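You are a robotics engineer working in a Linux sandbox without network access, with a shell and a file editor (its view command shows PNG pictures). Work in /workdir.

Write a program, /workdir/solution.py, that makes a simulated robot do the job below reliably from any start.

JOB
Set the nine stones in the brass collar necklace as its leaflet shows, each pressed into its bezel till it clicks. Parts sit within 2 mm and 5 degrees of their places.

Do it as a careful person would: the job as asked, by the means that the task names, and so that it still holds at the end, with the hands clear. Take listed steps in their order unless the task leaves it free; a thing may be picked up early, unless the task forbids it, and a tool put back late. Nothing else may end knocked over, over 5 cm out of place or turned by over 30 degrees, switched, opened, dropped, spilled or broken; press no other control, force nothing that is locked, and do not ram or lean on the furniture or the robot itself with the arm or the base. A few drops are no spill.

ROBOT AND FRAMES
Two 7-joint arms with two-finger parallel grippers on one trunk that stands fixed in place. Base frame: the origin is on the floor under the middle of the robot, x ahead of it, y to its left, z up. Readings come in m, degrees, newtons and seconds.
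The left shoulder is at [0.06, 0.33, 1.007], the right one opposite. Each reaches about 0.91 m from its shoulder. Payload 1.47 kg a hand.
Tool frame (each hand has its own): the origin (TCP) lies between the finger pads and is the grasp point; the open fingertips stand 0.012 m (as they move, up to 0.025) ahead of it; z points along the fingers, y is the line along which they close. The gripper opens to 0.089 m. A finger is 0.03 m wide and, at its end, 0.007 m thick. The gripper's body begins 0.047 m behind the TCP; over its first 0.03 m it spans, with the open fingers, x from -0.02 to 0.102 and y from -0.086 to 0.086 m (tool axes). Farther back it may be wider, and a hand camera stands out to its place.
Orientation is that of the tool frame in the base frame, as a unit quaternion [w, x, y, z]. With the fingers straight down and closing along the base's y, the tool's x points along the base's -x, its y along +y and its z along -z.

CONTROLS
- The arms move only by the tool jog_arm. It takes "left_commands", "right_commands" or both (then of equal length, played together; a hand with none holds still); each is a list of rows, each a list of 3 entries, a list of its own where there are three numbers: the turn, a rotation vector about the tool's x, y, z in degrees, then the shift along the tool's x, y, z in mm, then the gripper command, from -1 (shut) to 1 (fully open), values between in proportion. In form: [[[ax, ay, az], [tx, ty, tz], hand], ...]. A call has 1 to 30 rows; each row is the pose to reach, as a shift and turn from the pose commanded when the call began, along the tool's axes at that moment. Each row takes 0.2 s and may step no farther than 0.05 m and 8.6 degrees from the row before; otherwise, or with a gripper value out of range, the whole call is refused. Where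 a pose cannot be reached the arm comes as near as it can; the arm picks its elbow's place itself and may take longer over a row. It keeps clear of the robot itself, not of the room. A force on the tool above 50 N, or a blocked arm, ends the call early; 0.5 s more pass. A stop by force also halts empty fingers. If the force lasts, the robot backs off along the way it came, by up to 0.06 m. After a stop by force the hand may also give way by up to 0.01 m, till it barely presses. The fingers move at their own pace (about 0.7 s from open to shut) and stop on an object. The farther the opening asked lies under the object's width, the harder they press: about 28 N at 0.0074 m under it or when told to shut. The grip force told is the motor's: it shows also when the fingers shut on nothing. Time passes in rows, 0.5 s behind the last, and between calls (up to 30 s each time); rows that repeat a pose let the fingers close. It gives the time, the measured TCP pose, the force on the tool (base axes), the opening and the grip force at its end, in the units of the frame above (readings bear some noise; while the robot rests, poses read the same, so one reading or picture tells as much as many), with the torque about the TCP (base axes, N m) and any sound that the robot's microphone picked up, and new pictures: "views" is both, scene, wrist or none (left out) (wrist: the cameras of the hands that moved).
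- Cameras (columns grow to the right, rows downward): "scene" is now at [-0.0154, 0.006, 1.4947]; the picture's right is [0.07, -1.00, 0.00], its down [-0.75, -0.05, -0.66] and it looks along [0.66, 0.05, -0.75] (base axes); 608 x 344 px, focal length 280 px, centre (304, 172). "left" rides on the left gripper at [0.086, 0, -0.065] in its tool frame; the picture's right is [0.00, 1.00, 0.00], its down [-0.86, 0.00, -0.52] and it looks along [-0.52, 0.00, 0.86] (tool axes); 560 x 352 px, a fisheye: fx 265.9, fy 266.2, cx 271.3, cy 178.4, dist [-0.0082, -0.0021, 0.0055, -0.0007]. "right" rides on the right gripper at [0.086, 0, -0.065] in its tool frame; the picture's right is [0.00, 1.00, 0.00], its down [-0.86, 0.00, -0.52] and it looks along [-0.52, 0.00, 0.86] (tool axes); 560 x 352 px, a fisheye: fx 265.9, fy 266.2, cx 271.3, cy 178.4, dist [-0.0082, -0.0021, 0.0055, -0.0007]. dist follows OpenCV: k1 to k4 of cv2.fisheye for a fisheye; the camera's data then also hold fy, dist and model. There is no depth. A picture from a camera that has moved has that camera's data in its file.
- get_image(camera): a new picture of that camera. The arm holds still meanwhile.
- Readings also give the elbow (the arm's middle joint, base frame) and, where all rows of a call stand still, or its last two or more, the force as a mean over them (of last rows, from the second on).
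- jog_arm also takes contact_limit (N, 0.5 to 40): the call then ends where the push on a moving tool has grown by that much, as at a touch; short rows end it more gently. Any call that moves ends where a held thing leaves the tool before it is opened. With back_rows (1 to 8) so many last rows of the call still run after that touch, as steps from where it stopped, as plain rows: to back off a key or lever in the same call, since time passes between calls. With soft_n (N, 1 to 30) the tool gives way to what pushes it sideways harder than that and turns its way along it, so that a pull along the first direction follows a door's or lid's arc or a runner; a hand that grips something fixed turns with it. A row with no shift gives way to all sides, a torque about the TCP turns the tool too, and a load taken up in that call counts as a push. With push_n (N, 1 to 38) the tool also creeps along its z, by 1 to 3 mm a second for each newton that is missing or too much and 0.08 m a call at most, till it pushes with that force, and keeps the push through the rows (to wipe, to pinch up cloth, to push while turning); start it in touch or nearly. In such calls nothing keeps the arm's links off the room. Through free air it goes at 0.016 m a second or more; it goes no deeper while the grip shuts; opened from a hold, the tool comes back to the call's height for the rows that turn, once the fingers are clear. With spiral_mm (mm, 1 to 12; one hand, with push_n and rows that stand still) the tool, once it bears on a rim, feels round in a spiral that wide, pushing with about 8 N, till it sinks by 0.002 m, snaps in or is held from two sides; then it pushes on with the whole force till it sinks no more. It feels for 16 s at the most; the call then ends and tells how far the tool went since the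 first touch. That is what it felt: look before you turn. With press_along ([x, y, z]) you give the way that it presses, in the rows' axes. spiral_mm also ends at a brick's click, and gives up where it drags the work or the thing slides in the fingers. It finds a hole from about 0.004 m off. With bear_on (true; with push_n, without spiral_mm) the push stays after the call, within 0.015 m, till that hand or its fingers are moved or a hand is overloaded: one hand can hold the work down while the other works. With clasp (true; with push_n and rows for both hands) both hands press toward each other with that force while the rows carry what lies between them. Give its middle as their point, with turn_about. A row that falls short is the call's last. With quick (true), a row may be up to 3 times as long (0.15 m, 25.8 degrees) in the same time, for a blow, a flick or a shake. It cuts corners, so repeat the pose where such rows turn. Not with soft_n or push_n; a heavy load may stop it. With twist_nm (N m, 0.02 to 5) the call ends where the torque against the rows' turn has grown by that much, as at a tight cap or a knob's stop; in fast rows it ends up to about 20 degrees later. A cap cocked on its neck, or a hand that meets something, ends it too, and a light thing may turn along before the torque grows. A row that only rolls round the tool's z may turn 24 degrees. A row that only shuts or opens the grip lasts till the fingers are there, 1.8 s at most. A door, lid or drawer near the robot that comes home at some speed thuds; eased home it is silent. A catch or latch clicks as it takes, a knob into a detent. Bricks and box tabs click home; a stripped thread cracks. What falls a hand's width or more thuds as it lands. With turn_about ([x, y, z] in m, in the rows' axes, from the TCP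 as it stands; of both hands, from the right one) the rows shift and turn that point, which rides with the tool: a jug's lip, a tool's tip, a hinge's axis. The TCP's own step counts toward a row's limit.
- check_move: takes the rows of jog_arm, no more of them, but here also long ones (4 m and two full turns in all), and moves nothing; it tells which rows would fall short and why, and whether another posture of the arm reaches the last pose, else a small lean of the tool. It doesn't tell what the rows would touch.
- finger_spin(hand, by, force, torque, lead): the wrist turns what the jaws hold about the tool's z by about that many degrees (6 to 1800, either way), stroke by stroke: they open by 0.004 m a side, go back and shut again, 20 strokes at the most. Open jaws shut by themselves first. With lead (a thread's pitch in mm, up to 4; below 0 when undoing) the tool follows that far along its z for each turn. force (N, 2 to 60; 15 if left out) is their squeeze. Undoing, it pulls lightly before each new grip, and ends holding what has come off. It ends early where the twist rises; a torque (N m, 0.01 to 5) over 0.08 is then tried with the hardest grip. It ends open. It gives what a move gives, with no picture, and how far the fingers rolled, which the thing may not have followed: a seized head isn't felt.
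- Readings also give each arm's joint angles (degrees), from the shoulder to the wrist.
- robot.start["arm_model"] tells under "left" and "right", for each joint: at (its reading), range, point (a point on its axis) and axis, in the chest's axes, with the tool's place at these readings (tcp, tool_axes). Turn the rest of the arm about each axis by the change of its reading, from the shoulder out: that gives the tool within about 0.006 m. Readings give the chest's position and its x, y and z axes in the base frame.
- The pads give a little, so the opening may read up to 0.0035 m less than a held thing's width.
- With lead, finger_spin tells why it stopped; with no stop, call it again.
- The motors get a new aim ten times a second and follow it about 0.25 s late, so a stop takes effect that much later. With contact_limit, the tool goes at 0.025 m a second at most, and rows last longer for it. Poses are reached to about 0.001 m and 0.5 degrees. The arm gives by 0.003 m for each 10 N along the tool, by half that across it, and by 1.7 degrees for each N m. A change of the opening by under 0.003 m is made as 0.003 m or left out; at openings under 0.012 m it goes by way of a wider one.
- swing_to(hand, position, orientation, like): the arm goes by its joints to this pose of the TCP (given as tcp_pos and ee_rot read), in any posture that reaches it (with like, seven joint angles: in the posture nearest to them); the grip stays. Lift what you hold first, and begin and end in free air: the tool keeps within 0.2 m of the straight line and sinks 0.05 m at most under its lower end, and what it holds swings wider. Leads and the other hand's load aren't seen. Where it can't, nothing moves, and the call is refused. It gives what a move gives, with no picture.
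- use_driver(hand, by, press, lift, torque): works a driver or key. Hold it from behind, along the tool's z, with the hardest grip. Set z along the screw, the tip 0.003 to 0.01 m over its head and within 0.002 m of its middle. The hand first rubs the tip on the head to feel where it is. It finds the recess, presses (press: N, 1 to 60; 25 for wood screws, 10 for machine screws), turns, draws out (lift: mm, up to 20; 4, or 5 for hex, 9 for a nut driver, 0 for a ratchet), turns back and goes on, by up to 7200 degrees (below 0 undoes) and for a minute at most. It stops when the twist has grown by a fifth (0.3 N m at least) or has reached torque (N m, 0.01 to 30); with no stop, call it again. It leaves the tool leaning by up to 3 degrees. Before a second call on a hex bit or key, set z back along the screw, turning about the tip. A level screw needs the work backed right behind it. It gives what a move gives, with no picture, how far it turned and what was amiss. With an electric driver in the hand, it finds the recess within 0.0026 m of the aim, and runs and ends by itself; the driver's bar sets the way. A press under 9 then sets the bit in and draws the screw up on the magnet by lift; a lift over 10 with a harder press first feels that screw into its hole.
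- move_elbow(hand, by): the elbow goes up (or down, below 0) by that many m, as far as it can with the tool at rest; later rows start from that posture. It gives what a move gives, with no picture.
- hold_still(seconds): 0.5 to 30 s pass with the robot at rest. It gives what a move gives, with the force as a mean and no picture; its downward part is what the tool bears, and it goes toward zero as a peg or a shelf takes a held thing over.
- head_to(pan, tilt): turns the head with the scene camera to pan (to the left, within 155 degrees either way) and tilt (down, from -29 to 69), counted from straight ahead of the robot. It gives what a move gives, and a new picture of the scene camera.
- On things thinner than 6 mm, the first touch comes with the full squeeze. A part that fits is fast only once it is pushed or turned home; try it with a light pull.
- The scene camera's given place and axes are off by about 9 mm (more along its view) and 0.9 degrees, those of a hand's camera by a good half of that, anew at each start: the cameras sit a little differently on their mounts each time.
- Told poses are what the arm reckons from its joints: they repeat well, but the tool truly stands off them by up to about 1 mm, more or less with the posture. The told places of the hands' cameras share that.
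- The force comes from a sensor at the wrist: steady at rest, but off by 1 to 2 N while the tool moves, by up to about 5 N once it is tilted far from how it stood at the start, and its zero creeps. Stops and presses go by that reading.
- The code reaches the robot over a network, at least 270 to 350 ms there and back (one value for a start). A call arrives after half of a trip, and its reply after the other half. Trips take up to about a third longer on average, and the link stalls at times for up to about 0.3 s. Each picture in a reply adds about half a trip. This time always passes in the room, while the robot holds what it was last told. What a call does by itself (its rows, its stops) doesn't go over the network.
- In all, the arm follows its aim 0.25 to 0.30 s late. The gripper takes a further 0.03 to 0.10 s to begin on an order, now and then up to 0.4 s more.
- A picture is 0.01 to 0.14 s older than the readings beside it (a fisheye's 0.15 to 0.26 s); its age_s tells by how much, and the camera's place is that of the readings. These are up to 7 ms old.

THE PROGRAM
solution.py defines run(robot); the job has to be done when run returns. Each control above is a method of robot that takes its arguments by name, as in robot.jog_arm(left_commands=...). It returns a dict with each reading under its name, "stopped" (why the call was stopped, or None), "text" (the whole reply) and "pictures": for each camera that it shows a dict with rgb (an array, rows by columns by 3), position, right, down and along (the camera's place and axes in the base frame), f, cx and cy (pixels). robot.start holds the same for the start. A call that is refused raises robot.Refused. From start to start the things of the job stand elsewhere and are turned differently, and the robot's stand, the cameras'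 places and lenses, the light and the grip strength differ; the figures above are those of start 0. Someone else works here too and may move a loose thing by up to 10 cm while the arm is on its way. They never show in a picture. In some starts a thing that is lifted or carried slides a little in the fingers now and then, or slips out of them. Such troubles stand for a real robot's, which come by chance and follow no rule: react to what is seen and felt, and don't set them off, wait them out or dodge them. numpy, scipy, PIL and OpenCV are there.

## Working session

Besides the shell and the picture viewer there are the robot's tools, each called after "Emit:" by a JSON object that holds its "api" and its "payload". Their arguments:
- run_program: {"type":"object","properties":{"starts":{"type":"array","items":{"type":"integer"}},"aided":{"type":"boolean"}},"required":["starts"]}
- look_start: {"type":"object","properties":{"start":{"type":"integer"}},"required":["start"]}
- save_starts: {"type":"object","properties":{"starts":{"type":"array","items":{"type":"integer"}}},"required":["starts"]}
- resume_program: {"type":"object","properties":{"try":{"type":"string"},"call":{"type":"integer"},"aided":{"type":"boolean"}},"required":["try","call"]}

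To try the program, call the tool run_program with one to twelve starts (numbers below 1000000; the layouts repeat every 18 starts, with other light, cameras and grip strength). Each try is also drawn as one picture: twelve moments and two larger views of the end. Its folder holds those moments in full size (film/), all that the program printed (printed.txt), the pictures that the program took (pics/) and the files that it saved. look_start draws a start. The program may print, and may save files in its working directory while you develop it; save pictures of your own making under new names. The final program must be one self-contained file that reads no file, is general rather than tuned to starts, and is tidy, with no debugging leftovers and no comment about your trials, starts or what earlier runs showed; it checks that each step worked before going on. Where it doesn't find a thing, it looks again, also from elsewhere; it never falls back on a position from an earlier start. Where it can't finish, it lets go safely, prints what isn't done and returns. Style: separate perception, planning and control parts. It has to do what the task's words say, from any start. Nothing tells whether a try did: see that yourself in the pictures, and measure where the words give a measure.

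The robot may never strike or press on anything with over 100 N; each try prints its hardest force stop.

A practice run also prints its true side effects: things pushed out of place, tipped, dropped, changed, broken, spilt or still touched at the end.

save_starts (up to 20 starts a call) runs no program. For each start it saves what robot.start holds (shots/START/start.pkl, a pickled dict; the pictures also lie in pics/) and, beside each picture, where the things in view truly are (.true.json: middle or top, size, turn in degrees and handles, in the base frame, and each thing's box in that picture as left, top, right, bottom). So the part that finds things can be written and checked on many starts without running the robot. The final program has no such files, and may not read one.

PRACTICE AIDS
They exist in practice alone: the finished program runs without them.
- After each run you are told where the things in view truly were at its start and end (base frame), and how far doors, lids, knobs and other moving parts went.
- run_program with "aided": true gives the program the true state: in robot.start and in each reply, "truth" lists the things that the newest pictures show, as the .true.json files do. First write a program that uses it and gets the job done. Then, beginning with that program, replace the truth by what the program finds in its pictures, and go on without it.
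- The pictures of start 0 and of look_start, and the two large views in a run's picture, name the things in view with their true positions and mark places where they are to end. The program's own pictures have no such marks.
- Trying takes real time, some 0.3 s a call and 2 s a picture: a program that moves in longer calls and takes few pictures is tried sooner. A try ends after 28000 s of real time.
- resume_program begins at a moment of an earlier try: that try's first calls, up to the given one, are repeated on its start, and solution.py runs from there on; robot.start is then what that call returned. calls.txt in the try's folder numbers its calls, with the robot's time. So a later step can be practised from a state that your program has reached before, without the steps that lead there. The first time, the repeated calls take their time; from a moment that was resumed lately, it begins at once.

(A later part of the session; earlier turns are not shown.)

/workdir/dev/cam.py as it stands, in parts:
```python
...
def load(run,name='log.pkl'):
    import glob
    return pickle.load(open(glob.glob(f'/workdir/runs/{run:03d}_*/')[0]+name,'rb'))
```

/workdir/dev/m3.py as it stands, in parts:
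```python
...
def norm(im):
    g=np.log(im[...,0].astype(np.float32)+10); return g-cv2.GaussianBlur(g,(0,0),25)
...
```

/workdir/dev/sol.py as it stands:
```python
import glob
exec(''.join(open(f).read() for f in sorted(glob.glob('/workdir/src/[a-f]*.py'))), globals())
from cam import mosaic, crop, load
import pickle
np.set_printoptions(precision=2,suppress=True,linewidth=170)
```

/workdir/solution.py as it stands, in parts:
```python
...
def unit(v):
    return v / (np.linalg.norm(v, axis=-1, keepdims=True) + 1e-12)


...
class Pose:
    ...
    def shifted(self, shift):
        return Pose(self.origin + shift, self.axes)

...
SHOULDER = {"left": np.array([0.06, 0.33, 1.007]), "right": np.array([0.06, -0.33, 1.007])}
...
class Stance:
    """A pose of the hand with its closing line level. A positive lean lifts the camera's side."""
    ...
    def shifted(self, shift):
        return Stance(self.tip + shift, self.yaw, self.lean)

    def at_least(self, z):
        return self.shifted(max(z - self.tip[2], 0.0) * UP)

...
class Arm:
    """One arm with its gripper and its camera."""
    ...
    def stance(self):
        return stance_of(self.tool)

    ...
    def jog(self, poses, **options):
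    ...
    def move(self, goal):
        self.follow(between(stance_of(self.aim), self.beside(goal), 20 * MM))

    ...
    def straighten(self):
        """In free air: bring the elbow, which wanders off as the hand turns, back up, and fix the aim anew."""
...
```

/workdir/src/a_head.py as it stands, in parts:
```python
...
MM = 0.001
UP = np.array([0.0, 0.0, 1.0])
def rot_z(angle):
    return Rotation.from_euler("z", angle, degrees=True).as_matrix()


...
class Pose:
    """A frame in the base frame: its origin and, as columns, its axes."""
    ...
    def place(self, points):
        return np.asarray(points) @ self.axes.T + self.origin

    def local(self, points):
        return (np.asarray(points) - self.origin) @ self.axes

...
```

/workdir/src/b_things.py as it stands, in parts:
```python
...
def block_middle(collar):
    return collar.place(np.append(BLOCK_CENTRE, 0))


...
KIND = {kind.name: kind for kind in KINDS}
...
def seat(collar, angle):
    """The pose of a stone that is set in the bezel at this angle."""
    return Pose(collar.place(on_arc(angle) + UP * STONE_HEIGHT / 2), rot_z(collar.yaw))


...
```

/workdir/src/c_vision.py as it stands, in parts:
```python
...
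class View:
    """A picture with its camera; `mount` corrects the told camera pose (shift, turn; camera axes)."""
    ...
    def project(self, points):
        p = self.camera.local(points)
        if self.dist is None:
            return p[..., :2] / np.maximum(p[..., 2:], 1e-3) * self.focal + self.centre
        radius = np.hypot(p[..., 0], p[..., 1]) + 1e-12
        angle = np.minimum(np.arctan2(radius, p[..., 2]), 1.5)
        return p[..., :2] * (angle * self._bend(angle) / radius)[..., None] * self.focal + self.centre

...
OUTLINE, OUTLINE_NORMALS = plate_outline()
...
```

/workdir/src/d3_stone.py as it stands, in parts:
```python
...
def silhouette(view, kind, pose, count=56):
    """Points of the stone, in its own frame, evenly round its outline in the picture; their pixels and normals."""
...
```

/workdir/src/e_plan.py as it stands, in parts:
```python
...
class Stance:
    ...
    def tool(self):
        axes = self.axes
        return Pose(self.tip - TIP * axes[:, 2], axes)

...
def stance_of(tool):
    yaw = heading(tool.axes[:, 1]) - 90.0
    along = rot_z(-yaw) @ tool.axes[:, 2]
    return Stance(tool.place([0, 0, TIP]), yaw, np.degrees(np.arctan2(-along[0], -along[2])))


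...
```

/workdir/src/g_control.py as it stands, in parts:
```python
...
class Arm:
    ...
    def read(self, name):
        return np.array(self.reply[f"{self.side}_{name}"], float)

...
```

Emit:
{"api": "run_program", "payload": {"starts": [0,1,14,16,2,4], "aided": true}}

```text
start 0: the program ran to its end; ended at 3216 s after 1774 calls; force stops 0; side effects: none; picture: runs/013_start0/film.png
truly, at the start (base frame, m): brass collar on its setting block middle [0.645, 0.011, 0.758], turned 2.0 degrees; square red stone middle [0.599, 0.209, 0.752], turned -17.0 degrees; round white stone middle [0.605, -0.291, 0.753], turned 168.0 degrees; oval green stone middle [0.621, -0.245, 0.753], turned 3.0 degrees; round pink stone middle [0.684, 0.338, 0.753], turned 43.0 degrees; large purple stone middle [0.537, 0.346, 0.751], turned -102.0 degrees; round pink stone middle [0.617, -0.174, 0.752], turned -165.0 degrees; oval green stone middle [0.751, 0.26, 0.753], turned 51.0 degrees; round white stone middle [0.7, 0.296, 0.753], turned -67.0 degrees; square red stone middle [0.758, -0.195, 0.751], turned 117.0 degrees
truly, at the end (base frame, m): brass collar on its setting block middle [0.641, -0.017, 0.758], turned -6.0 degrees; square red stone middle [0.742, 0.009, 0.779], turned 84.0 degrees; round white stone middle [0.551, -0.005, 0.779], turned -160.0 degrees; oval green stone middle [0.568, -0.037, 0.779], turned 172.0 degrees; round pink stone middle [0.676, -0.07, 0.779], turned 74.0 degrees; large purple stone middle [0.634, -0.075, 0.779], turned 174.0 degrees; round pink stone middle [0.595, -0.061, 0.779], turned -144.0 degrees; oval green stone middle [0.708, -0.053, 0.779], turned -8.0 degrees; round white stone middle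 [0.731, -0.025, 0.779], turned 32.0 degrees; square red stone middle [0.548, 0.03, 0.779], turned 174.0 degrees; grey stone board middle [0.649, 0.283, 0.743], turned -85.0 degrees; blue stone board middle [0.655, -0.251, 0.743], turned -100.0 degrees
Trying again: the pink stone is not down in its bezel.
Trying again: the pink stone is not down in its bezel.
Trying again: the right arm fell short.
Trying again: the pink stone did not click.
Trying again: the pink stone is stuck.
Trying again: the left arm fell short.
Trying again: the fingers missed the green stone.
Trying again: the right arm fell short.
Trying again: stopped in row 4 (left hand): the held thing left the tool; the commanded pose is now the measured one.
Trying again: the collar does not stay in one place.
Trying again: the collar does not stay in one place.
Trying again: the red stone is not down in its bezel.
Trying again: the red stone is not down in its bezel.
Trying again: the collar does not stay in one place.
Trying again: the collar does not stay in one place.
Trying again: the red stone is not down in its bezel.
Trying again: the red stone is not down in its bezel.
Trying again: the right arm fell short.
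Trying again: the red stone is not down in its bezel.
Trying again: the collar does not stay in one place.
Trying again: the red stone is not down in its bezel.
Trying again: the collar does not stay in one place.
Trying again: the red stone is not down in its bezel.
Trying again: the collar does not stay in one place.
Trying again: the red stone is not down in its bezel.
Not done, these stones are not set: red.

start 1: the program ran to its end; ended at 847 s after 431 calls; force stops 0; side effects: none; picture: runs/013_start1/film.png
truly, at the start (base frame, m): brass collar on its setting block middle [0.569, -0.043, 0.758], turned -86.0 degrees; square red stone middle [0.509, 0.188, 0.753], turned 99.0 degrees; round white stone middle [0.56, -0.227, 0.753], turned -96.0 degrees; oval green stone middle [0.479, -0.236, 0.753], turned -8.0 degrees; round pink stone middle [0.625, 0.184, 0.751], turned 78.0 degrees; large purple stone middle [0.559, 0.25, 0.753], turned -25.0 degrees; round pink stone middle [0.482, -0.288, 0.753], turned 17.0 degrees; oval green stone middle [0.473, 0.166, 0.753], turned 140.0 degrees; round white stone middle [0.477, 0.254, 0.753], turned -23.0 degrees; square red stone middle [0.597, -0.235, 0.753], turned -169.0 degrees; blue stone board middle [0.575, -0.272, 0.743], turned -92.0 degrees; grey stone board middle [0.528, 0.239, 0.743], turned -79.0 degrees; necklace leaflet middle [0.826, -0.026, 0.873], turned -99.0 degrees
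truly, at the end (base frame, m): brass collar on its setting block middle [0.569, -0.04, 0.758], turned -87.0 degrees; square red stone middle [0.599, 0.06, 0.779], turned -177.0 degrees; round white stone middle [0.576, -0.13, 0.779], turned -118.0 degrees; oval green stone middle [0.545, -0.112, 0.779], turned -86.0 degrees; round pink stone middle [0.517, -0.003, 0.779], turned 37.0 degrees; large purple stone middle [0.511, -0.044, 0.779], turned -89.0 degrees; round pink stone middle [0.522, -0.084, 0.779], turned 33.0 degrees; oval green stone middle [0.536, 0.028, 0.779], turned -87.0 degrees; round white stone middle [0.565, 0.05, 0.779], turned -94.0 degrees; square red stone middle [0.611, -0.136, 0.779], turned -86.0 degrees; grey stone board middle [0.528, 0.239, 0.743], turned -79.0 degrees; blue stone board middle [0.575, -0.272, 0.743], turned -92.0 degrees; crank handle middle [0.665, 0.479, 0.759], turned -90.0 degrees; empty yellow core middle [0.735, 0.51, 0.771], turned -90.0 degrees
Trying again: the right arm fell short.
All nine stones are set.

start 14: the program ran to its end; ended at 2544 s after 1266 calls; force stops 0; side effects: none; picture: runs/013_start14/film.png
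truly, at the start (base frame, m): brass collar on its setting block middle [0.585, 0.123, 0.758], turned 160.0 degrees; square red stone middle [0.731, 0.328, 0.747], turned -3.0 degrees; round white stone middle [0.709, -0.086, 0.751], turned 70.0 degrees; oval green stone middle [0.525, -0.131, 0.747], turned -17.0 degrees; round pink stone middle [0.526, 0.408, 0.753], turned -28.0 degrees; large purple stone middle [0.521, 0.322, 0.753], turned -65.0 degrees; round pink stone middle [0.531, -0.194, 0.747], turned 111.0 degrees; oval green stone middle [0.622, 0.408, 0.753], turned 140.0 degrees; round white stone middle [0.639, 0.312, 0.753], turned -76.0 degrees; square red stone middle [0.667, -0.123, 0.753], turned 83.0 degrees; blue stone board middle [0.66, -0.151, 0.743], turned -97.0 degrees; grey stone board middle [0.6, 0.376, 0.743], turned -93.0 degrees
truly, at the end (base frame, m): brass collar on its setting block middle [0.577, 0.129, 0.758], turned 161.0 degrees; square red stone middle [0.573, 0.116, 0.777], turned -45.0 degrees; round white stone middle [0.661, 0.098, 0.779], turned -2.0 degrees; oval green stone middle [0.519, 0.179, 0.779], turned -23.0 degrees; round pink stone middle [0.554, 0.189, 0.779], turned 54.0 degrees; large purple stone middle [0.596, 0.184, 0.779], turned -20.0 degrees; round pink stone middle [0.631, 0.162, 0.779], turned -152.0 degrees; oval green stone middle [0.653, 0.133, 0.779], turned -21.0 degrees; round white stone middle [0.491, 0.157, 0.779], turned -106.0 degrees; square red stone middle [0.657, 0.062, 0.779], turned -19.0 degrees; grey stone board middle [0.6, 0.376, 0.743], turned -93.0 degrees
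Trying again: the pink stone is not down in its bezel.
Trying again: the pink stone is not down in its bezel.
Trying again: the green stone did not click.
Trying again: no white stone lies where one was seen.
Trying again: the right arm fell short.
Trying again: the red stone is not down in its bezel.
Trying again: stopped in row 13 (left hand): the held thing left the tool; the commanded pose is now the measured one.
Trying again: the right arm fell short.
Trying again: the right arm fell short.
Trying again: the right arm fell short.
Not done, these stones are not set: red.

start 16: the program ran to its end; ended at 1255 s after 616 calls; force stops 0; side effects: none; picture: runs/013_start16/film.png
truly, at the start (base frame, m): brass collar on its setting block middle [0.519, -0.076, 0.758], turned -96.0 degrees; square red stone middle [0.546, 0.243, 0.751], turned -110.0 degrees; round white stone middle [0.584, -0.304, 0.753], turned -108.0 degrees; oval green stone middle [0.608, -0.365, 0.747], turned -21.0 degrees; round pink stone middle [0.529, 0.133, 0.753], turned 15.0 degrees; large purple stone middle [0.483, 0.129, 0.753], turned -10.0 degrees; round pink stone middle [0.469, -0.307, 0.753], turned 129.0 degrees; oval green stone middle [0.612, 0.24, 0.751], turned 95.0 degrees; round white stone middle [0.395, 0.122, 0.751], turned -17.0 degrees; square red stone middle [0.44, -0.341, 0.753], turned -80.0 degrees; grey stone board middle [0.504, 0.17, 0.743], turned -87.0 degrees; blue stone board middle [0.481, -0.339, 0.743], turned -107.0 degrees
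truly, at the end (base frame, m): brass collar on its setting block middle [0.522, -0.098, 0.758], turned -99.0 degrees; square red stone middle [0.573, -0.007, 0.779], turned 171.0 degrees; round white stone middle [0.537, -0.009, 0.779], turned 21.0 degrees; oval green stone middle [0.483, -0.164, 0.779], turned 82.0 degrees; round pink stone middle [0.479, -0.05, 0.779], turned -143.0 degrees; large purple stone middle [0.464, -0.089, 0.779], turned -98.0 degrees; round pink stone middle [0.467, -0.131, 0.779], turned 146.0 degrees; oval green stone middle [0.505, -0.024, 0.779], turned 81.0 degrees; round white stone middle [0.509, -0.188, 0.779], turned -161.0 degrees; square red stone middle [0.542, -0.201, 0.779], turned -9.0 degrees; blue stone board middle [0.481, -0.339, 0.743], turned -107.0 degrees; crank handle middle [0.615, 0.429, 0.759], turned -90.0 degrees; empty yellow core middle [0.685, 0.46, 0.771], turned -90.0 degrees; grey stone board middle [0.504, 0.17, 0.743], turned -87.0 degrees; winder base middle [0.665, 0.675, 0.773], turned -90.0 degrees
Trying again: no pink stone lies where one was seen.
Trying again: stopped in row 5 (right hand): the held thing left the tool; the commanded pose is now the measured one.
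Trying again: the white stone did not click.
Trying again: the right arm fell short.
All nine stones are set.

start 2: the program ran to its end; ended at 1104 s after 542 calls; force stops 0; side effects: none; picture: runs/013_start2/film.png
truly, at the start (base frame, m): brass collar on its setting block middle [0.589, 0.018, 0.758], turned -92.0 degrees; square red stone middle [0.517, 0.202, 0.75], turned -44.0 degrees; round white stone middle [0.71, -0.295, 0.747], turned -26.0 degrees; oval green stone middle [0.648, -0.233, 0.753], turned 40.0 degrees; round pink stone middle [0.495, 0.305, 0.753], turned -99.0 degrees; large purple stone middle [0.669, 0.311, 0.751], turned 177.0 degrees; round pink stone middle [0.506, -0.219, 0.753], turned 134.0 degrees; oval green stone middle [0.598, 0.281, 0.753], turned 20.0 degrees; round white stone middle [0.49, 0.244, 0.753], turned 80.0 degrees; square red stone middle [0.642, -0.168, 0.753], turned -143.0 degrees; blue stone board middle [0.574, -0.221, 0.743], turned -95.0 degrees; grey stone board middle [0.556, 0.292, 0.743], turned -73.0 degrees
truly, at the end (base frame, m): brass collar on its setting block middle [0.58, 0.021, 0.758], turned -92.0 degrees; round white stone middle [0.579, -0.07, 0.779], turned 29.0 degrees; oval green stone middle [0.549, -0.049, 0.779], turned 91.0 degrees; round pink stone middle [0.532, 0.063, 0.779], turned -112.0 degrees; large purple stone middle [0.522, 0.023, 0.779], turned -92.0 degrees; round pink stone middle [0.529, -0.018, 0.779], turned 159.0 degrees; oval green stone middle [0.554, 0.092, 0.779], turned 88.0 degrees; square red stone middle [0.613, -0.079, 0.779], turned -92.0 degrees; grey stone board middle [0.556, 0.293, 0.743], turned -73.0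 degrees; blue stone board middle [0.574, -0.221, 0.743], turned -95.0 degrees; crank handle middle [0.715, 0.529, 0.759], turned -90.0 degrees
Trying again: stopped in row 5 (left hand): the held thing left the tool; the commanded pose is now the measured one.
Trying again: the right arm fell short.
Trying again: the green stone has moved.
Trying again: the left arm fell short.
Trying again: the right arm fell short.
Trying again: the red stone is not down in its bezel.
Trying again: the red stone is not down in its bezel.
All nine stones are set.

start 4: the program ran to its end; ended at 952 s after 492 calls; force stops 0; side effects: none; picture: runs/013_start4/film.png
truly, at the start (base frame, m): brass collar on its setting block middle [0.467, -0.075, 0.758], turned -148.0 degrees; square red stone middle [0.544, 0.238, 0.75], turned 168.0 degrees; round white stone middle [0.416, -0.278, 0.753], turned -49.0 degrees; oval green stone middle [0.523, -0.354, 0.753], turned -39.0 degrees; round pink stone middle [0.392, 0.121, 0.751], turned 141.0 degrees; large purple stone middle [0.476, 0.237, 0.751], turned -44.0 degrees; round pink stone middle [0.471, -0.31, 0.753], turned -149.0 degrees; oval green stone middle [0.403, 0.189, 0.753], turned 86.0 degrees; round white stone middle [0.472, 0.168, 0.753], turned 39.0 degrees; square red stone middle [0.392, -0.311, 0.753], turned -8.0 degrees; grey stone board middle [0.502, 0.164, 0.743], turned -89.0 degrees; blue stone board middle [0.484, -0.343, 0.743], turned -107.0 degrees; necklace leaflet middle [0.75, 0.012, 0.873], turned -91.0 degrees
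truly, at the end (base frame, m): brass collar on its setting block middle [0.465, -0.075, 0.758], turned -148.0 degrees; square red stone middle [0.568, -0.054, 0.779], turned -58.0 degrees; round white stone middle [0.39, -0.124, 0.779], turned 2.0 degrees; oval green stone middle [0.391, -0.089, 0.779], turned 32.0 degrees; round pink stone middle [0.474, -0.012, 0.779], turned 57.0 degrees; large purple stone middle [0.434, -0.026, 0.779], turned -147.0 degrees; round pink stone middle [0.405, -0.055, 0.779], turned -34.0 degrees; round white stone middle [0.543, -0.028, 0.779], turned -54.0 degrees; square red stone middle [0.402, -0.158, 0.779], turned 122.0 degrees; blue stone board middle [0.484, -0.343, 0.743], turned -107.0 degrees; crank handle middle [0.615, 0.429, 0.759], turned -90.0 degrees; empty yellow core middle [0.685, 0.46, 0.771], turned -90.0 degrees; grey stone board middle [0.502, 0.163, 0.743], turned -89.0 degrees; winder base middle [0.665, 0.675, 0.773], turned -90.0 degrees
Trying again: the white stone is not down in its bezel.
Trying again: the white stone did not click.
Trying again: no white stone lies where one was seen.
All nine stones are set.
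```

```bash
cd /workdir && cat > dev/ctx.sh <<'E'
#!/bin/sh
# ctx.sh run pattern before [max]
grep -B$3 -m${4:-9} "TROUBLE.*$2" /workdir/runs/$1/trace.txt | sed -e 's/np.float64//g; s/array//g; s/stopped in row [0-9]* ([a-z]* hand): //; s/; the commanded pose is now the measured one//; s/\[.contact_limit.\]/CL/; s/  */ /g' | cut -c1-${W:-170}
E
chmod +x dev/ctx.sh; dev/ctx.sh 013_start4 "not down" 17 1; echo; dev/ctx.sh 013_start14 "not down" 15 1; echo; dev/ctx.sh 013_start2 "not down" 15 1
```

```text
[311 604] check pic 67 (([0.3, 0.5, 0. ]), (0.0)) [0.76, 0.76]
[313 610] opening 0.0 -> 21.6 S([474.5 167.2 751.3] y-132.5 l-0.0)
[314 612] = pick True
[314 612] > insert ()
[316 615] collar P([ 488.3 -108.1 772.1] y-148.0 t0.1) 136 moved [0. 0.2 0.1] 0.02
[316 615] check pic 68 (([-0.2, -0.8, 0. ]), (0.0)) [0.48, 0.44]
[316 615] = line_up (S([544.6 -29.6 777.4] y137.3 l0.0), -67)
[318 620] jog l CL [547.2 -29.4 806.3] F [-1.2, 0.3, 0.7] op 0.0216 ['touch']
[319 622] jog l CL [547.3 -29.6 806.3] F [-0.5, 0.2, 0.4] op 0.0216 ['touch']
[320 627] jog l ['push_n', 'spiral_mm', 'press_along'] [544.9 -28.3 801.9] F [0.0, -0.7, 0.2] op 0.0216 ['the left tool went since the first touch: [-0.0029, 0.0016, -0.0
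[321 628] opening 26.6 -> 26.4 S([544.7 -28.4 776.9] y137.5 l-0.4)
[322 630] = insert -67
[322 630] > press_home (white, -67)
[323 632] opening 0.0 -> 0.0 S([544.7 -28.5 808. ] y137.5 l-0.4)
[324 633] move_elbow l [11. 38. 32.] -> [18. 36. 24.] 
[325 634] swing_to l [18. 36. 24.] -> [18. 36. 24.] 
[327 635] collar P([ 488.1 -107.6 772.3] y-148.0 t0.1) 156 moved [-0.2 0.5 0.3] 0.06
[328 639] !! TROUBLE the white stone is not down in its bezel

[93 182] opening 0.0 -> 22.0 S([ 532. -201.8 748.3] y109.4 l18.1)
[94 184] = pick True
[94 184] > insert ()
[96 188] collar P([572. 85.9 771.9] y-199.9 t0.0) 94 moved [ 0.9 0.6 -0.1] 0.01
[96 188] check pic 28 (([-1.2, -0.1, -0. ]), (-0.0)) [0.52, 0.52]
[96 188] = line_up (S([646.7 158.4 780.2] y-154.7 l18.0), -24.5)
[98 193] jog r CL [637.2 155.7 808.2] F [0.1, -0.1, 0.6] op 0.022 ['touch']
[99 195] jog r CL [637.3 155.7 808.2] F [-0.1, -0.3, 0.6] op 0.022 ['touch']
[100 203] jog r ['push_n', 'spiral_mm', 'press_along'] [638.4 152.3 804.6] F [0.1, -0.4, 0.7] op 0.022 ['the right tool went since the first touch: [0.0007, -0.0036, -0.0
[101 205] opening 27.0 -> 26.4 S([645.9 156.3 781. ] y-154.2 l19.5)
[102 207] = insert -24.5
[102 207] > press_home (pink, -24.5)
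[103 208] opening 0.0 -> 0.0 S([646.6 156.7 807.7] y-154.2 l19.5)
[104 210] swing_to r [34. 54. 11.] -> [34. 53. 11.] 
[106 212] collar P([570.8 84.1 772.1] y-199.9 t0.1) 139 moved [-1.3 -1.8 0.1] -0.03
[107 216] !! TROUBLE the pink stone is not down in its bezel

[415 855] opening 28.0 -> 27.7 S([ 696.7 -263.3 807.7] y-119.9 l-0.1)
[418 862] check pic 106 (([ 0.1, -0.4, 0. ]), (-0.6)) [0.64, 0.64]
[420 868] opening 0.0 -> 18.0 S([ 641.3 -168. 750.1] y127.5 l-0.2)
[421 870] = pick True
[421 870] > insert ()
[423 872] collar P([619.5 17.8 771.5] y-92.1 t0.1) 92 moved [-0.6 -1.5 -0.5] 0.03
[423 872] check pic 107 (([-0. , 0.3, 0. ]), (2.3)) [0.76, 0.76]
[423 872] = line_up (S([612.2 -79.2 775.5] y176.2 l0.0), 88)
[425 877] jog r CL [612.5 -79.1 803. ] F [0.2, -0.8, -1.2] op 0.018 ['touch']
[426 879] jog r CL [612.3 -79.1 802.6] F [0.9, -0.2, -1.0] op 0.018 ['touch']
[427 881] opening 23.0 -> 22.7 S([612.1 -78. 778. ] y176.4 l-0.2)
[428 882] = insert 88
[428 882] > press_home (red, 88)
[429 884] opening 0.0 -> 0.0 S([612.3 -78.8 808.1] y176.3 l-0.2)
[431 886] collar P([619.4 17.9 771.6] y-92.1 t0.1) 110 moved [-0.1 0.2 -0.4] -0.01
[432 889] !! TROUBLE the red stone is not down in its bezel
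```

```bash
cd /workdir && for s in 0 1 2 4 14 16; do echo "== $s inserts $(grep -c '= line_up (S' runs/013_start$s/trace.txt) spirals $(grep -c spiral_mm runs/013_start$s/trace.txt)"; grep spiral_mm runs/013_start$s/trace.txt | sed -e "s/\['push_n', 'spiral_mm', 'press_along'\]//; s/the [a-z]* tool went since the first touch//; s/stopped in row [0-9]* ([a-z]* hand): //; s/; the commanded pose is now the measured one//; s/  */ /g" | cut -c1-190; done; grep -h "reach" runs/013_*/trace.txt | sed -e 's/.*can: //' | cut -c1-150 | head -30
```

```text
== 0 inserts 9 spirals 6
[123 230] jog l [691.5 -40.2 804.2] F [0.0, -0.2, 0.7] op 0.0221 [': [-0.0011, 0.0006, -0.004]', 'heard: snap', 'it sank and bears again, or is held from two sides']
[203 395] jog r [600.3 -40. 802.5] F [2.1, 3.6, 5.7] op 0.0211 [': [-0.0064, -0.0003, 0.0]']
[489 953] jog r [545.9 9.2 801.7] F [-1.9, 5.7, 7.5] op 0.0215 [': [-0.0043, -0.0037, -0.0028]']
[546 1079] jog l [728. 12.5 804.2] F [0.1, -0.3, 0.3] op 0.0215 [': [-0.0047, -0.0006, -0.004]', 'it sank and bears again, or is held from two sides']
[628 1249] jog l [736.9 47.5 804. ] F [-0.1, -0.4, 0.7] op 0.0182 [': [-0.0005, 0.0008, -0.0036]', 'heard: snap', 'it sank and bears again, or is held from two sides']
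[710 1411] jog r [547.7 31.4 802.7] F [1.8, -0.3, 1.2] op 0.0182 [': [0.0006, -0.0011, -0.0017]', 'it sank and bears again, or is held from two sides']
== 1 inserts 10 spirals 2
[223 441] jog r [ 547.7 -114.1 804.7] F [2.9, -2.5, 8.2] op 0.0181 [': [-0.0053, -0.0028, -0.0035]']
[415 818] jog l [601.1 58.8 803. ] F [-0.1, 0.9, 1.7] op 0.0181 [': [0.0008, 0.0035, -0.0028]', 'it sank and bears again, or is held from two sides']
== 2 inserts 9 spirals 3
[198 400] jog r [562. -49. 801.9] F [-5.7, 0.2, 7.1] op 0.018 [': [-0.0036, 0.0024, -0.0002]']
[256 528] jog l [563. 94.5 803.1] F [-2.1, -2.6, 7.9] op 0.018 [': [-0.0035, 0.0004, -0.0037]']
[338 709] jog r [576.5 -69.2 802.3] F [4.2, -3.3, 8.7] op 0.0212 [': [-0.0042, -0.003, -0.0035]']
== 4 inserts 9 spirals 1
[320 627] jog l [544.9 -28.3 801.9] F [0.0, -0.7, 0.2] op 0.0216 [': [-0.0029, 0.0016, -0.0044]', 'heard: snap', 'it sank and bears again, or is held from two sides']
== 14 inserts 8 spirals 4
[100 203] jog r [638.4 152.3 804.6] F [0.1, -0.4, 0.7] op 0.022 [': [0.0007, -0.0036, -0.0033]', 'it sank and bears again, or is held from two sides']
[160 326] jog l [559.1 183.1 802.8] F [0.9, 2.2, 1.4] op 0.022 [': [-0.0042, 0.0028, -0.0014]', 'it sank and bears again, or is held from two sides']
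[291 593] jog l [521.1 166.7 802.3] F [-0.6, 0.0, 0.7] op 0.0181 [': [-0.0006, 0.0003, -0.003]', 'heard: snap', 'it sank and bears again, or is held from two sides']
[527 1103] jog r [660.9 60.8 805.4] F [2.2, -2.4, 8.5] op 0.0181 [': [-0.0072, 0.0063, -0.0043]']
== 16 inserts 9 spirals 3
[153 314] jog l [474.4 -35. 803.6] F [0.3, 1.1, 5.8] op 0.0212 [': [-0.0017, 0.0028, -0.0032]']
[427 865] jog r [530.9 16.6 801.9] F [0.9, -1.1, 1.8] op 0.022 [': [-0.0011, -0.0007, -0.0035]', 'heard: snap', 'it sank and bears again, or is held from two sides']
[582 1194] jog r [571.1 -7.7 803.5] F [5.1, 4.8, 8.0] op 0.018 [': [-0.0033, -0.0057, -0.0033]']
```

```bash
cd /workdir && cat > dev/q5.py <<'E'
from sol import *
import re,sys
rows=[]
for d in sorted(glob.glob('/workdir/runs/%s_start*'%sys.argv[1])):
    L=pickle.load(open(d+'/log.pkl','rb')); T=open(d+'/trace.txt').read().split('\n')
    for i,l in enumerate(T):
        if '= line_up (S' not in l: continue
        k=int(re.search(r'check pic (\d+)',T[i-1]).group(1)); ag=T[i-1].split(')')[-1]
        m=re.search(r'P\(\[(.*?)\] y(\S+)',T[i-2]); c=Pose(np.array(m.group(1).split(),float)*MM,rot_z(float(m.group(2))))
        e=L[k]; name,o,ax,seen=e['check']; tool=Pose(*e['tool']); st=stance_of(tool); R=rot_z(st.yaw)
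        ts=min([t for t in e['truth'] if t['name'].endswith('stone')],key=lambda t:np.linalg.norm(o-t['centre']))
        tc=[t for t in e['truth'] if 'collar' in t['name']][0]
        off=(block_middle(c)-UP*0.014-tc['centre'])
        true=np.array(ts['centre'])+off
        sp=any('spiral' in x for x in T[i:i+6])
        a=(o-true)@R*1000; b=((seen[0] if seen else o)-true)@R*1000
        rows.append(np.r_[a,b,sp,st.lean])
        print(d.split('start')[-1],k,e['side'][0],name[:3],'l%.0f'%st.lean,'nom',a.round(1),'chk',b[:2].round(1),'off',(off@R*1000).round(1),'t',ts['tilt'],ag,'SP' if sp else '')
rows=np.array(rows); print(rows.mean(0),rows.std(0))
E
cd dev && python3 q5.py 013 | sed 's/  */ /g'
```

```text
0 27 l pur l6 nom [-1.6 0.6 0.5] chk [-0.3 0.7] off [ 1.2 -0. -0.5] t 0 [0.52, 0.52] 
0 33 l pin l12 nom [ 0.1 -0.8 0.5] chk [-0.5 -0.6] off [ 0.4 0.5 -0.2] t 0 [0.6, 0.6] SP
0 56 r pin l0 nom [-0.8 -0.8 1.2] chk [-0.5 -0.3] off [ 0.9 0.6 -0.7] t 0 [0.63, 0.63] SP
0 106 r gre l6 nom [0.9 0.1 0.7] chk [-0.9 0.3] off [-0.5 0.2 -0.1] t 0 [0.55, 0.55] 
0 129 l gre l18 nom [0.1 0.7 0.1] chk [0.2 0.9] off [ 0.4 -0.3 -0.2] t 0 [0.65, 0.65] 
0 135 r whi l-0 nom [-0.5 -1.1 0.5] chk [-1.1 -0.8] off [ 0.7 0.6 -0.1] t 0 [0.5, 0.5] SP
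0 149 l whi l12 nom [ 1.2 0.5 -0.2] chk [1.1 0.4] off [-0.8 -1. 0.1] t 0 [0.6, 0.6] SP
0 165 l red l12 nom [ 0.8 0.6 -0.2] chk [0.2 0.3] off [-0.2 -1.1 -0.3] t 0 [0.64, 0.64] SP
0 187 r red l0 nom [ 1.6 -0. 0.3] chk [0.6 0.4] off [-0.9 -0.1 -0.1] t 0 [0.64, 0.64] SP
1 22 l pur l-0 nom [ 0.4 -1.2 1.2] chk [ 0.3 -0.3] off [-0.1 1. -0.9] t 0 [0.54, 0.55] 
1 28 r pin l-1 nom [1.1 0.3 1.4] chk [ 0. -0.1] off [ 0.3 -0.9 -0.2] t 0 [0.57, 0.57] 
1 39 l pin l0 nom [0.6 0.1 1.2] chk [-0.1 -0.1] off [-0.6 -0.6 -0.6] t 0 [0.61, 0.62] 
1 45 l gre l6 nom [ 1. -1.1 -0. ] chk [ 0.2 -0.4] off [-0.5 1.2 -0.2] t 1 [0.54, 0.56] 
1 51 r gre l6 nom [ 1.3 -0.5 -0.3] chk [ 0.8 -0.7] off [-1.4 0. 0.2] t 1 [0.54, 0.56] SP
1 65 r gre l6 nom [-0. -0.9 0.5] chk [-0.3 -0.9] off [-1.2 -0. 0.3] t 0 [0.62, 0.62] 
1 71 r whi l-0 nom [1.9 0.3 0.9] chk [1.2 0.6] off [-0.7 -0.9 -0.1] t 0 [0.63, 0.63] 
1 77 l whi l-0 nom [-0.8 -0.9 -0.2] chk [-0. -0.3] off [ 0.3 -0.2 -0.4] t 0 [0.67, 0.67] 
1 83 r red l0 nom [ 0.8 -0.5 1.1] chk [-0.4 -0.5] off [-0.9 -0.4 -0.1] t 1 [0.64, 0.64] 
1 89 l red l0 nom [-0.6 0.9 0.2] chk [-1.1 0.8] off [0.3 0.1 0. ] t 0 [0.67, 0.67] SP
14 22 l pur l0 nom [0.4 0. 1.5] chk [-0.8 0.5] off [ 0.5 -0. -0.9] t 0 [0.63, 0.63] 
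14 28 r pin l18 nom [1.5 0. 0.4] chk [ 0.3 -0.1] off [-0.3 0.2 -0.1] t 0 [0.52, 0.52] SP
14 46 l pin l0 nom [-0.8 -0.2 1. ] chk [-0.4 -0.4] off [ 0.8 1.1 -0.3] t 0 [0.54, 0.54] SP
14 77 l gre l6 nom [1.5 0.3 0.4] chk [0.9 0.1] off [-1.2 0.5 -0.6] t 0 [0.6, 0.59] SP
14 91 l gre l6 nom [ 0.6 0.6 -0.2] chk [0.8 0.3] off [-1. -0.3 0. ] t 0 [0.52, 0.52] 
14 102 l whi l-0 nom [1.1 0.1 0.5] chk [1.3 0. ] off [-1.1 -0.1 -0.5] t 1 [0.51, 0.49] 
14 115 l whi l0 nom [0.4 0.6 1.1] chk [-1. -0.6] off [-0.4 -0. -0.2] t 0 [0.45, 0.46] 
14 126 r red l12 nom [ 1.1 -0.2 0.1] chk [ 0.9 -0.4] off [-0.7 -0.3 -0.1] t 1 [0.67, 0.67] SP
16 22 l pur l-0 nom [ 0.8 -0.4 1.1] chk [ 0. -0.2] off [-0.9 0.5 -0.4] t 0 [0.5, 0.5] 
16 35 r pin l-0 nom [3.3 0.5 0.8] chk [3.3 0.5] off [-1.4 -0.5 -0.4] t 0 [111 212] check pic 35 None [0.37, 0.4] 
16 41 l pin l-6 nom [-1.1 -0.5 -0. ] chk [-0.3 0.1] off [0.5 1. 0.2] t 1 [0.5, 0.5] SP
16 69 r gre l6 nom [ 0.6 -0.3 1.2] chk [ 0.5 -0.6] off [-0.6 -0.1 -0.2] t 0 [0.61, 0.61] 
16 80 r gre l6 nom [-0.1 0.9 1.4] chk [-0.8 0.6] off [ 0.8 -0.6 -0.3] t 0 [0.58, 0.58] 
16 91 r whi l0 nom [ 0.8 -0.3 1.4] chk [0.2 0.4] off [-0.1 0.3 -0.5] t 0 [0.56, 0.56] 
16 97 r whi l-0 nom [0.8 0.4 0.3] chk [0.8 1.2] off [-0.3 -0.9 -0.1] t 0 [0.48, 0.48] SP
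16 123 r red l-0 nom [ 1.3 -0.5 0.3] chk [ 1.2 -0.2] off [-0.8 0.4 -0.3] t 0 [0.54, 0.53] 
16 134 r red l-0 nom [0.5 1. 0.5] chk [0.2 0.6] off [-0.2 -0.7 0.3] t 0 [0.57, 0.57] SP
2 30 l pur l-0 nom [-1.2 0.7 1.7] chk [-1.9 0.5] off [ 0.2 -0.2 -1. ] t 1 [0.52, 0.53] 
2 36 r pin l-0 nom [1.2 0.3 0.1] chk [1.2 0.3] off [-0.9 0.2 -0.6] t 0 [120 227] check pic 36 None [0.39, 0.39] 
2 42 l pin l0 nom [ 0.1 0.2 -0.2] chk [0.8 0.5] off [-0.1 0.3 -0.8] t 0 [0.63, 0.63] 
2 48 r gre l6 nom [ 0.8 -0.1 0.7] chk [0.6 0.4] off [-0.2 0.8 -0.3] t 0 [0.59, 0.59] SP
2 66 l gre l6 nom [-0.4 -0.3 0.4] chk [-0.6 -0. ] off [-0.1 0.2 -0.4] t 0 [0.67, 0.66] SP
2 87 r whi l-0 nom [ 1.4 -0.4 0.3] chk [ 1.4 -0.7] off [-1.2 1.2 0.1] t 0 [0.51, 0.5] SP
2 101 l whi l0 nom [ 0.5 -0.2 -0.2] chk [0.6 0. ] off [-0.7 0.5 0.2] t 0 [0.58, 0.57] 
2 107 r red l-0 nom [ 0.8 -0.9 0.8] chk [ 0.8 -0.6] off [-0.2 1.8 -0.5] t 0 [0.76, 0.76] 
2 130 l red l0 nom [-0.5 -0.8 0.2] chk [-0. 0.2] off [ 0.1 0.3 -0.7] t 0 [0.71, 0.73] 
4 27 r pur l-0 nom [0.3 0.2 0. ] chk [0.1 0.7] off [ 0.2 1.4 -0.2] t 0 [0.64, 0.63] 
4 33 r pin l0 nom [0.2 0.1 0.2] chk [0.4 0.3] off [-0.8 0.4 -0.1] t 0 [0.49, 0.49] 
4 44 r pin l-0 nom [-0. 0.5 1.3] chk [-0.5 0.6] off [-1. -0.3 -0.2] t 0 [0.49, 0.49] 
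4 50 r gre l-6 nom [ 0.8 0.5 -0.4] chk [0.7 0.9] off [0.2 1. 0.3] t 0 [0.57, 0.57] 
4 56 l gre l-6 nom [-0.2 -0.5 0.2] chk [-0.4 -0.3] off [ 0.6 1.2 -0.2] t 1 [0.51, 0.49] 
4 62 r whi l-6 nom [ 0.2 -1. 0.7] chk [ 0.5 -0.5] off [-1.2 0.8 -0.2] t 0 [0.54, 0.54] 
4 68 l whi l0 nom [ 0.4 0.8 -0.1] chk [ 0.1 -0.1] off [-0.1 -0.5 0.1] t 0 [0.48, 0.44] SP
4 97 r red l-6 nom [-0.1 0.6 0.2] chk [-0.6 0.6] off [1.3 1.2 0.5] t 1 [0.69, 0.69] 
4 108 r red l0 nom [ 0.3 -0.9 0.6] chk [-0.3 -1.1] off [ 1.4 1.4 -0.5] t 0 [0.76, 0.76] 
[ 0.46 -0.06 0.51 0.17 0.06 0.51 0.35 2.24] [0.86 0.6 0.54 0.83 0.52 0.54 0.48 5.34]
```

```bash
cd /workdir && cat src/[a-g]*.py > solution.py && cat >> solution.py <<'E'
np.set_printoptions(precision=1,suppress=True,linewidth=200)
def run(robot):
    arm=Arm(robot,'left'); arm.grip=-1.0; arm.adrift=True
    S=Stance(np.array([544.8,-28.4,777.4])*MM,137.3,0.)
    arm.aim=S.at_least(0.808).tool; arm.straighten()
    out=unit((S.tip-SHOULDER['left'])*[1,1,0]); R=np.array([out,np.cross(UP,out),UP])
    def rel(): return R@(arm.stance.tip-S.tip)*1000
    f=open('scan.txt','w')
    for r,t in [(r,0) for r in (0,-.6,-1.2,-1.8,-2.4,.6,1.2,1.8)]+[(r,t) for r in (0,-1) for t in (-1.8,-1.2,-.6,.6,1.2,1.8)]:
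        s=S.shifted(R.T@np.array([r,t,0])*MM)
        arm.move(s.shifted(UP*12*MM)); arm.move(s.shifted(UP*7*MM)); a=rel(); F0=arm.read('ft_force'); T0=arm.read('ft_torque')
        line=[]
        for z in (3.0,1.5,0,-2):
            arm.jog([s.shifted(UP*z*MM).tool]*3)
            line.append('%s F%s T%s'%(rel(),R@(arm.read('ft_force')-F0),(R@(arm.read('ft_torque')-T0)*100)[:2].round().astype(int)))
        print(r,t,a[:2],' | '.join(line[1:]),arm.clicks,file=f,flush=True)
E
```

```text
(no output)
```

Emit:
{"api": "resume_program", "payload": {"try": "013_start4", "call": 316}}

```text
start 4: the program ran to its end; ended at 785 s after 122 calls; force stops 0; side effects: stone is still touched; picture: runs/014_start4/film.png
truly, at the start (base frame, m): brass collar on its setting block middle [0.467, -0.075, 0.758], turned -148.0 degrees; square red stone middle [0.544, 0.238, 0.75], turned 168.0 degrees; round white stone middle [0.416, -0.278, 0.753], turned -49.0 degrees; oval green stone middle [0.523, -0.354, 0.753], turned -39.0 degrees; round pink stone middle [0.392, 0.121, 0.751], turned 141.0 degrees; large purple stone middle [0.476, 0.237, 0.751], turned -44.0 degrees; round pink stone middle [0.471, -0.31, 0.753], turned -149.0 degrees; oval green stone middle [0.403, 0.189, 0.753], turned 86.0 degrees; round white stone middle [0.472, 0.168, 0.753], turned 39.0 degrees; square red stone middle [0.392, -0.311, 0.753], turned -8.0 degrees; grey stone board middle [0.502, 0.164, 0.743], turned -89.0 degrees; blue stone board middle [0.484, -0.343, 0.743], turned -107.0 degrees; necklace leaflet middle [0.75, 0.012, 0.873], turned -91.0 degrees
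truly, at the end (base frame, m): brass collar on its setting block middle [0.466, -0.074, 0.758], turned -148.0 degrees; square red stone middle [0.544, 0.238, 0.75], turned 168.0 degrees; round white stone middle [0.39, -0.123, 0.779], turned 2.0 degrees; oval green stone middle [0.391, -0.088, 0.779], turned 33.0 degrees; large purple stone middle [0.435, -0.025, 0.779], turned -147.0 degrees; round pink stone middle [0.405, -0.054, 0.779], turned -34.0 degrees; oval green stone middle [0.51, -0.012, 0.779], turned -146.0 degrees; round white stone middle [0.543, -0.026, 0.78], turned -55.0 degrees; square red stone middle [0.392, -0.311, 0.753], turned -8.0 degrees; necklace leaflet middle [0.75, 0.012, 0.873], turned -91.0 degrees; grey stone board middle [0.502, 0.163, 0.743], turned -89.0 degrees; blue stone board middle [0.484, -0.343, 0.743], turned -107.0 degrees
```

```bash
cd /workdir && sed 's/  */ /g; s/\[ /[/g' runs/014_start4/scan.txt
```

```text
0 0 [-0.2 -0.4] [0.1 -0.3 1.9] F[0.8 -0.3 -0.1] T[1 -4] | [0.2 -0.2 0.7] F[-0.2 0.1 2.5] T[0 -1] | [0.6 -0.2 0.7] F[-0.5 0.2 3.7] T[-1 -1] 0
-0.6 0 [-0.3 0. ] [-0. -0.2 1.1] F[0.6 -0. 0.4] T[-1 4] | [0.2 -0.1 0.7] F[0.7 0.1 1.7] T[-3 8] | [0.4 -0.3 0.6] F[1.2 -0.1 4.7] T[-1 7] 0
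-1.2 0 [-1.2 0.1] [-0.9 0.2 2. ] F[0.3 -0. -0.5] T[-6 -3] | [-0.7 0.2 0.8] F[0. 0.1 1.5] T[-2 -2] | [-0.3 -0.1 0.7] F[-1.1 0.3 5.1] T[-1 2] 0
-1.8 0 [-1.6 0. ] [-1.4 0.2 1.9] F[0.1 -0.2 0. ] T[4 2] | [-1.2 -0.2 0.7] F[0.1 -0. 2.1] T[1 -1] | [-0.8 -0.3 0.6] F[-0.9 0.1 5.4] T[2 1] 0
-2.4 0 [-2.5 -0.1] [-2.2 -0. 1.8] F[0.9 0.1 -0.4] T[1 -2] | [-1.9 -0.2 0.6] F[-0.2 -0.1 2.7] T[3 0] | [-1.4 -0.2 0.6] F[-0.4 -0. 3.8] T[2 3] 0
0.6 0 [0.7 -0.2] [1.2 -0.3 3.8] F[-1.1 0.1 4.3] T[7 0] | [1.7 -0.4 3.8] F[-0.4 0.1 6.4] T[3 -4] | [1.8 -0.4 3.8] F[-2.1 0.5 9.6] T[-5 -1] 0
1.2 0 [1.2 -0. ] [1.7 -0. 3.6] F[-1.5 0.3 4.1] T[4 0] | [2.2 -0.1 3.6] F[-2.9 -0. 7.3] T[1 3] | [2.2 -0.1 3.6] F[-2.4 0.5 9.4] T[-6 1] 0
1.8 0 [1.7 -0.1] [1.9 -0.2 3.6] F[-1.2 0.6 4. ] T[-6 6] | [2.1 -0.2 3.6] F[-2.3 0.9 5.5] T[-10 9] | [3.2 -0.1 3.8] F[-1.9 0.6 9.1] T[-8 5] 0
0 -1.8 [0.1 -1.8] [0.5 -1.8 3.5] F[-0.9 0.5 4.5] T[-3 8] | [0.5 -1.8 3.5] F[-2. 0.7 6.1] T[-6 9] | [0.9 -1.8 3.5] F[-3. 0.7 9.2] T[-7 17] 0
0 -1.2 [0. -1.1] [0.2 -1.1 3.8] F[-1.1 0.2 3.3] T[-1 7] | [0.5 -1.1 3.8] F[-1.8 0.2 5. ] T[0 10] | [0.6 -1.1 3.8] F[-2.3 0.9 7.6] T[-2 11] 0
0 -0.6 [-0. -0.9] [0.5 -0.9 3.4] F[-1. 0.4 4.5] T[2 4] | [0.6 -1. 3.4] F[-1.9 0.6 6.2] T[0 6] | [0.7 -1. 3.4] F[-4.1 0.7 9.6] T[-1 10] 0
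0 0.6 [-0.2 0.9] [-0.5 0.5 2.4] F[-1.3 -0.9 2.2] T[5 2] | [-1.1 0.1 0.5] F[-3.1 -0.5 2.5] T[3 13] | [-1.1 0.2 0.4] F[-3.9 -0.9 5.2] T[1 18] 0
0 1.2 [-0.1 1.6] [-0.5 1.1 2.3] F[-1.2 -1.1 1.5] T[6 0] | [-1.2 0.6 0.3] F[-3. -1.3 2.5] T[0 3] | [-1.1 0.6 0.3] F[-4.5 -1.2 4.7] T[0 5] 0
0 1.8 [0.2 1.5] [-0.2 1.2 2.8] F[-1.3 -0.5 2. ] T[-3 -3] | [-0.6 0.7 0.5] F[-0.9 -1.9 1.8] T[-12 5] | [-0.5 0.6 0.4] F[-3.4 -1.4 4.6] T[-8 11] 0
-1 -1.8 [-1.4 -1.8] [-1.4 -1. 2.7] F[1.5 1.6 2.1] T[7 7] | [-1.1 -0.2 0.2] F[0.1 3.4 3.1] T[14 0] | [-1. -0.2 0.2] F[-0.3 2.9 4.6] T[14 3] 0
-1 -1.2 [-1.1 -1.4] [-1.3 -0.5 1.2] F[-0.2 0.8 -0.5] T[9 -1] | [-1.1 -0.4 0.6] F[-1.5 1.7 0.5] T[15 8] | [-1.1 -0.3 0.5] F[-1.6 2.3 2.6] T[16 10] 0
-1 -0.6 [-1.1 -0.6] [-1.1 -0.6 1.8] F[-0. -0.1 -0.6] T[11 6] | [-0.7 -0.4 0.5] F[-0.2 -0.1 1.4] T[11 7] | [-0.7 -0.3 0.4] F[-0.9 -0. 3.5] T[8 9] 0
-1 0.6 [-1.2 0.6] [-1.2 0.5 1.1] F[0.3 -0.6 0. ] T[-2 5] | [-1. 0.4 0.6] F[0.5 -0.3 0.8] T[-4 7] | [-0.6 0.3 0.4] F[-0.6 -0.1 3.1] T[-5 6] 0
-1 1.2 [-1.6 1.2] [-1.4 0.4 2. ] F[0. -1.6 0.2] T[0 -1] | [-0.9 0.5 0.5] F[-0.1 -0.9 1.5] T[0 2] | [-1.1 0.6 0.4] F[-0.2 -1.4 3.4] T[0 0] 0
-1 1.8 [-1.2 1.3] [-1.1 0.8 1.1] F[-0.2 -1.6 -0.3] T[-9 2] | [-1.3 0.7 0.6] F[-1. -2.9 0.7] T[-9 0] | [-1.3 0.7 0.4] F[-2.3 -2.8 3. ] T[-8 5] 0
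```

```bash
cd /workdir && cat > dev/q6.py <<'E'
from sol import *
import re,sys
want=[tuple(a.split(':')) for a in sys.argv[2:]]
ims=[]
for s,kk in want:
    d='/workdir/runs/%s_start%s'%(sys.argv[1],s)
    L=pickle.load(open(d+'/log.pkl','rb')); T=open(d+'/trace.txt').read().split('\n')
    i=[i for i,l in enumerate(T) if 'check pic %s '%kk in l][0]
    m=re.search(r'P\(\[(.*?)\] y(\S+)',T[i-1]); c=Pose(np.array(m.group(1).split(),float)*MM,rot_z(float(m.group(2))))
    ang=float(T[i+1].split(',')[-1][:-1])
    e=L[int(kk)]; name,o,ax,seen=e['check']; v=View(e['pic'],e['mount']); k=KIND[name]; tool=Pose(*e['tool'])
    print(s,kk,'mount',(e['mount']*1000).round(1),'held',tool.local(o)*1000,tool.local(seen[0])*1000,[ (t['name'],t['centre']) for t in e['truth'] if 'collar' in t['name'] or np.linalg.norm(o-t['centre'])<.01],seen[0]*1000,block_middle(c)*1000)
    cx,cy=v.project(o).round().astype(int); x0,y0=cx-55,cy-95; Z=5
    im=cv2.resize(np.asarray(e['pic']['rgb'])[y0:y0+140,x0:x0+110],None,fx=Z,fy=Z,interpolation=cv2.INTER_CUBIC)
    im=(255*(im/255.)**0.7).astype(np.uint8)
    def dots(px,col):
        for p in px: cv2.circle(im,tuple(((p-[x0,y0]+0.5)*Z-0.5).round().astype(int)),1,col,-1)
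    dots(silhouette(v,k,Pose(*seen))[1],(255,0,0))
    g=k.points[abs(k.points[:,2]+6.5*MM)<1e-6]; g=g+unit(g*[1,1,0])*1.2*MM; g[:,2]=-3*MM
    dots(v.project(seat(c,ang).place(g)),(0,0,255))
    dots(v.project(c.place(OUTLINE)),(0,255,0))
    ims.append(im)
cv2.imwrite('/workdir/dev/v/q1.png',np.hstack(ims)[...,::-1])
E
cd dev && python3 q6.py 013 4:68 0:33 14:28
```

```text
4 68 mount [-1.2  0.6 -2.7  2.4  3.8  5.4] held [-1.38 -0.   22.82] [-1.14 -0.83 22.8 ] [('brass collar on its setting block', [0.467, -0.075, 0.758]), ('round white stone', [0.547, -0.028, 0.811])] [547.36 -27.53 811.  ] [467.42 -74.69 772.1 ]
0 33 mount [ -0.5   0.8   1.9  -0.6   6.4 -12.8] held [-10.6   -0.    23.44] [-10.02   0.17  23.56] [('brass collar on its setting block', [0.646, 0.011, 0.758]), ('round pink stone', [0.688, -0.038, 0.807])] [688.12 -37.95 807.26] [645.34  10.93 771.8 ]
14 28 mount [  1.5  -1.3   3.4 -12.3  12.6  -0.9] held [-8.11  0.   23.17] [-6.95 -0.11 23.55] [('brass collar on its setting block', [0.585, 0.123, 0.758]), ('round pink stone', [0.637, 0.156, 0.805])] [637.12 155.89 805.26] [585.41 122.95 771.9 ]
```

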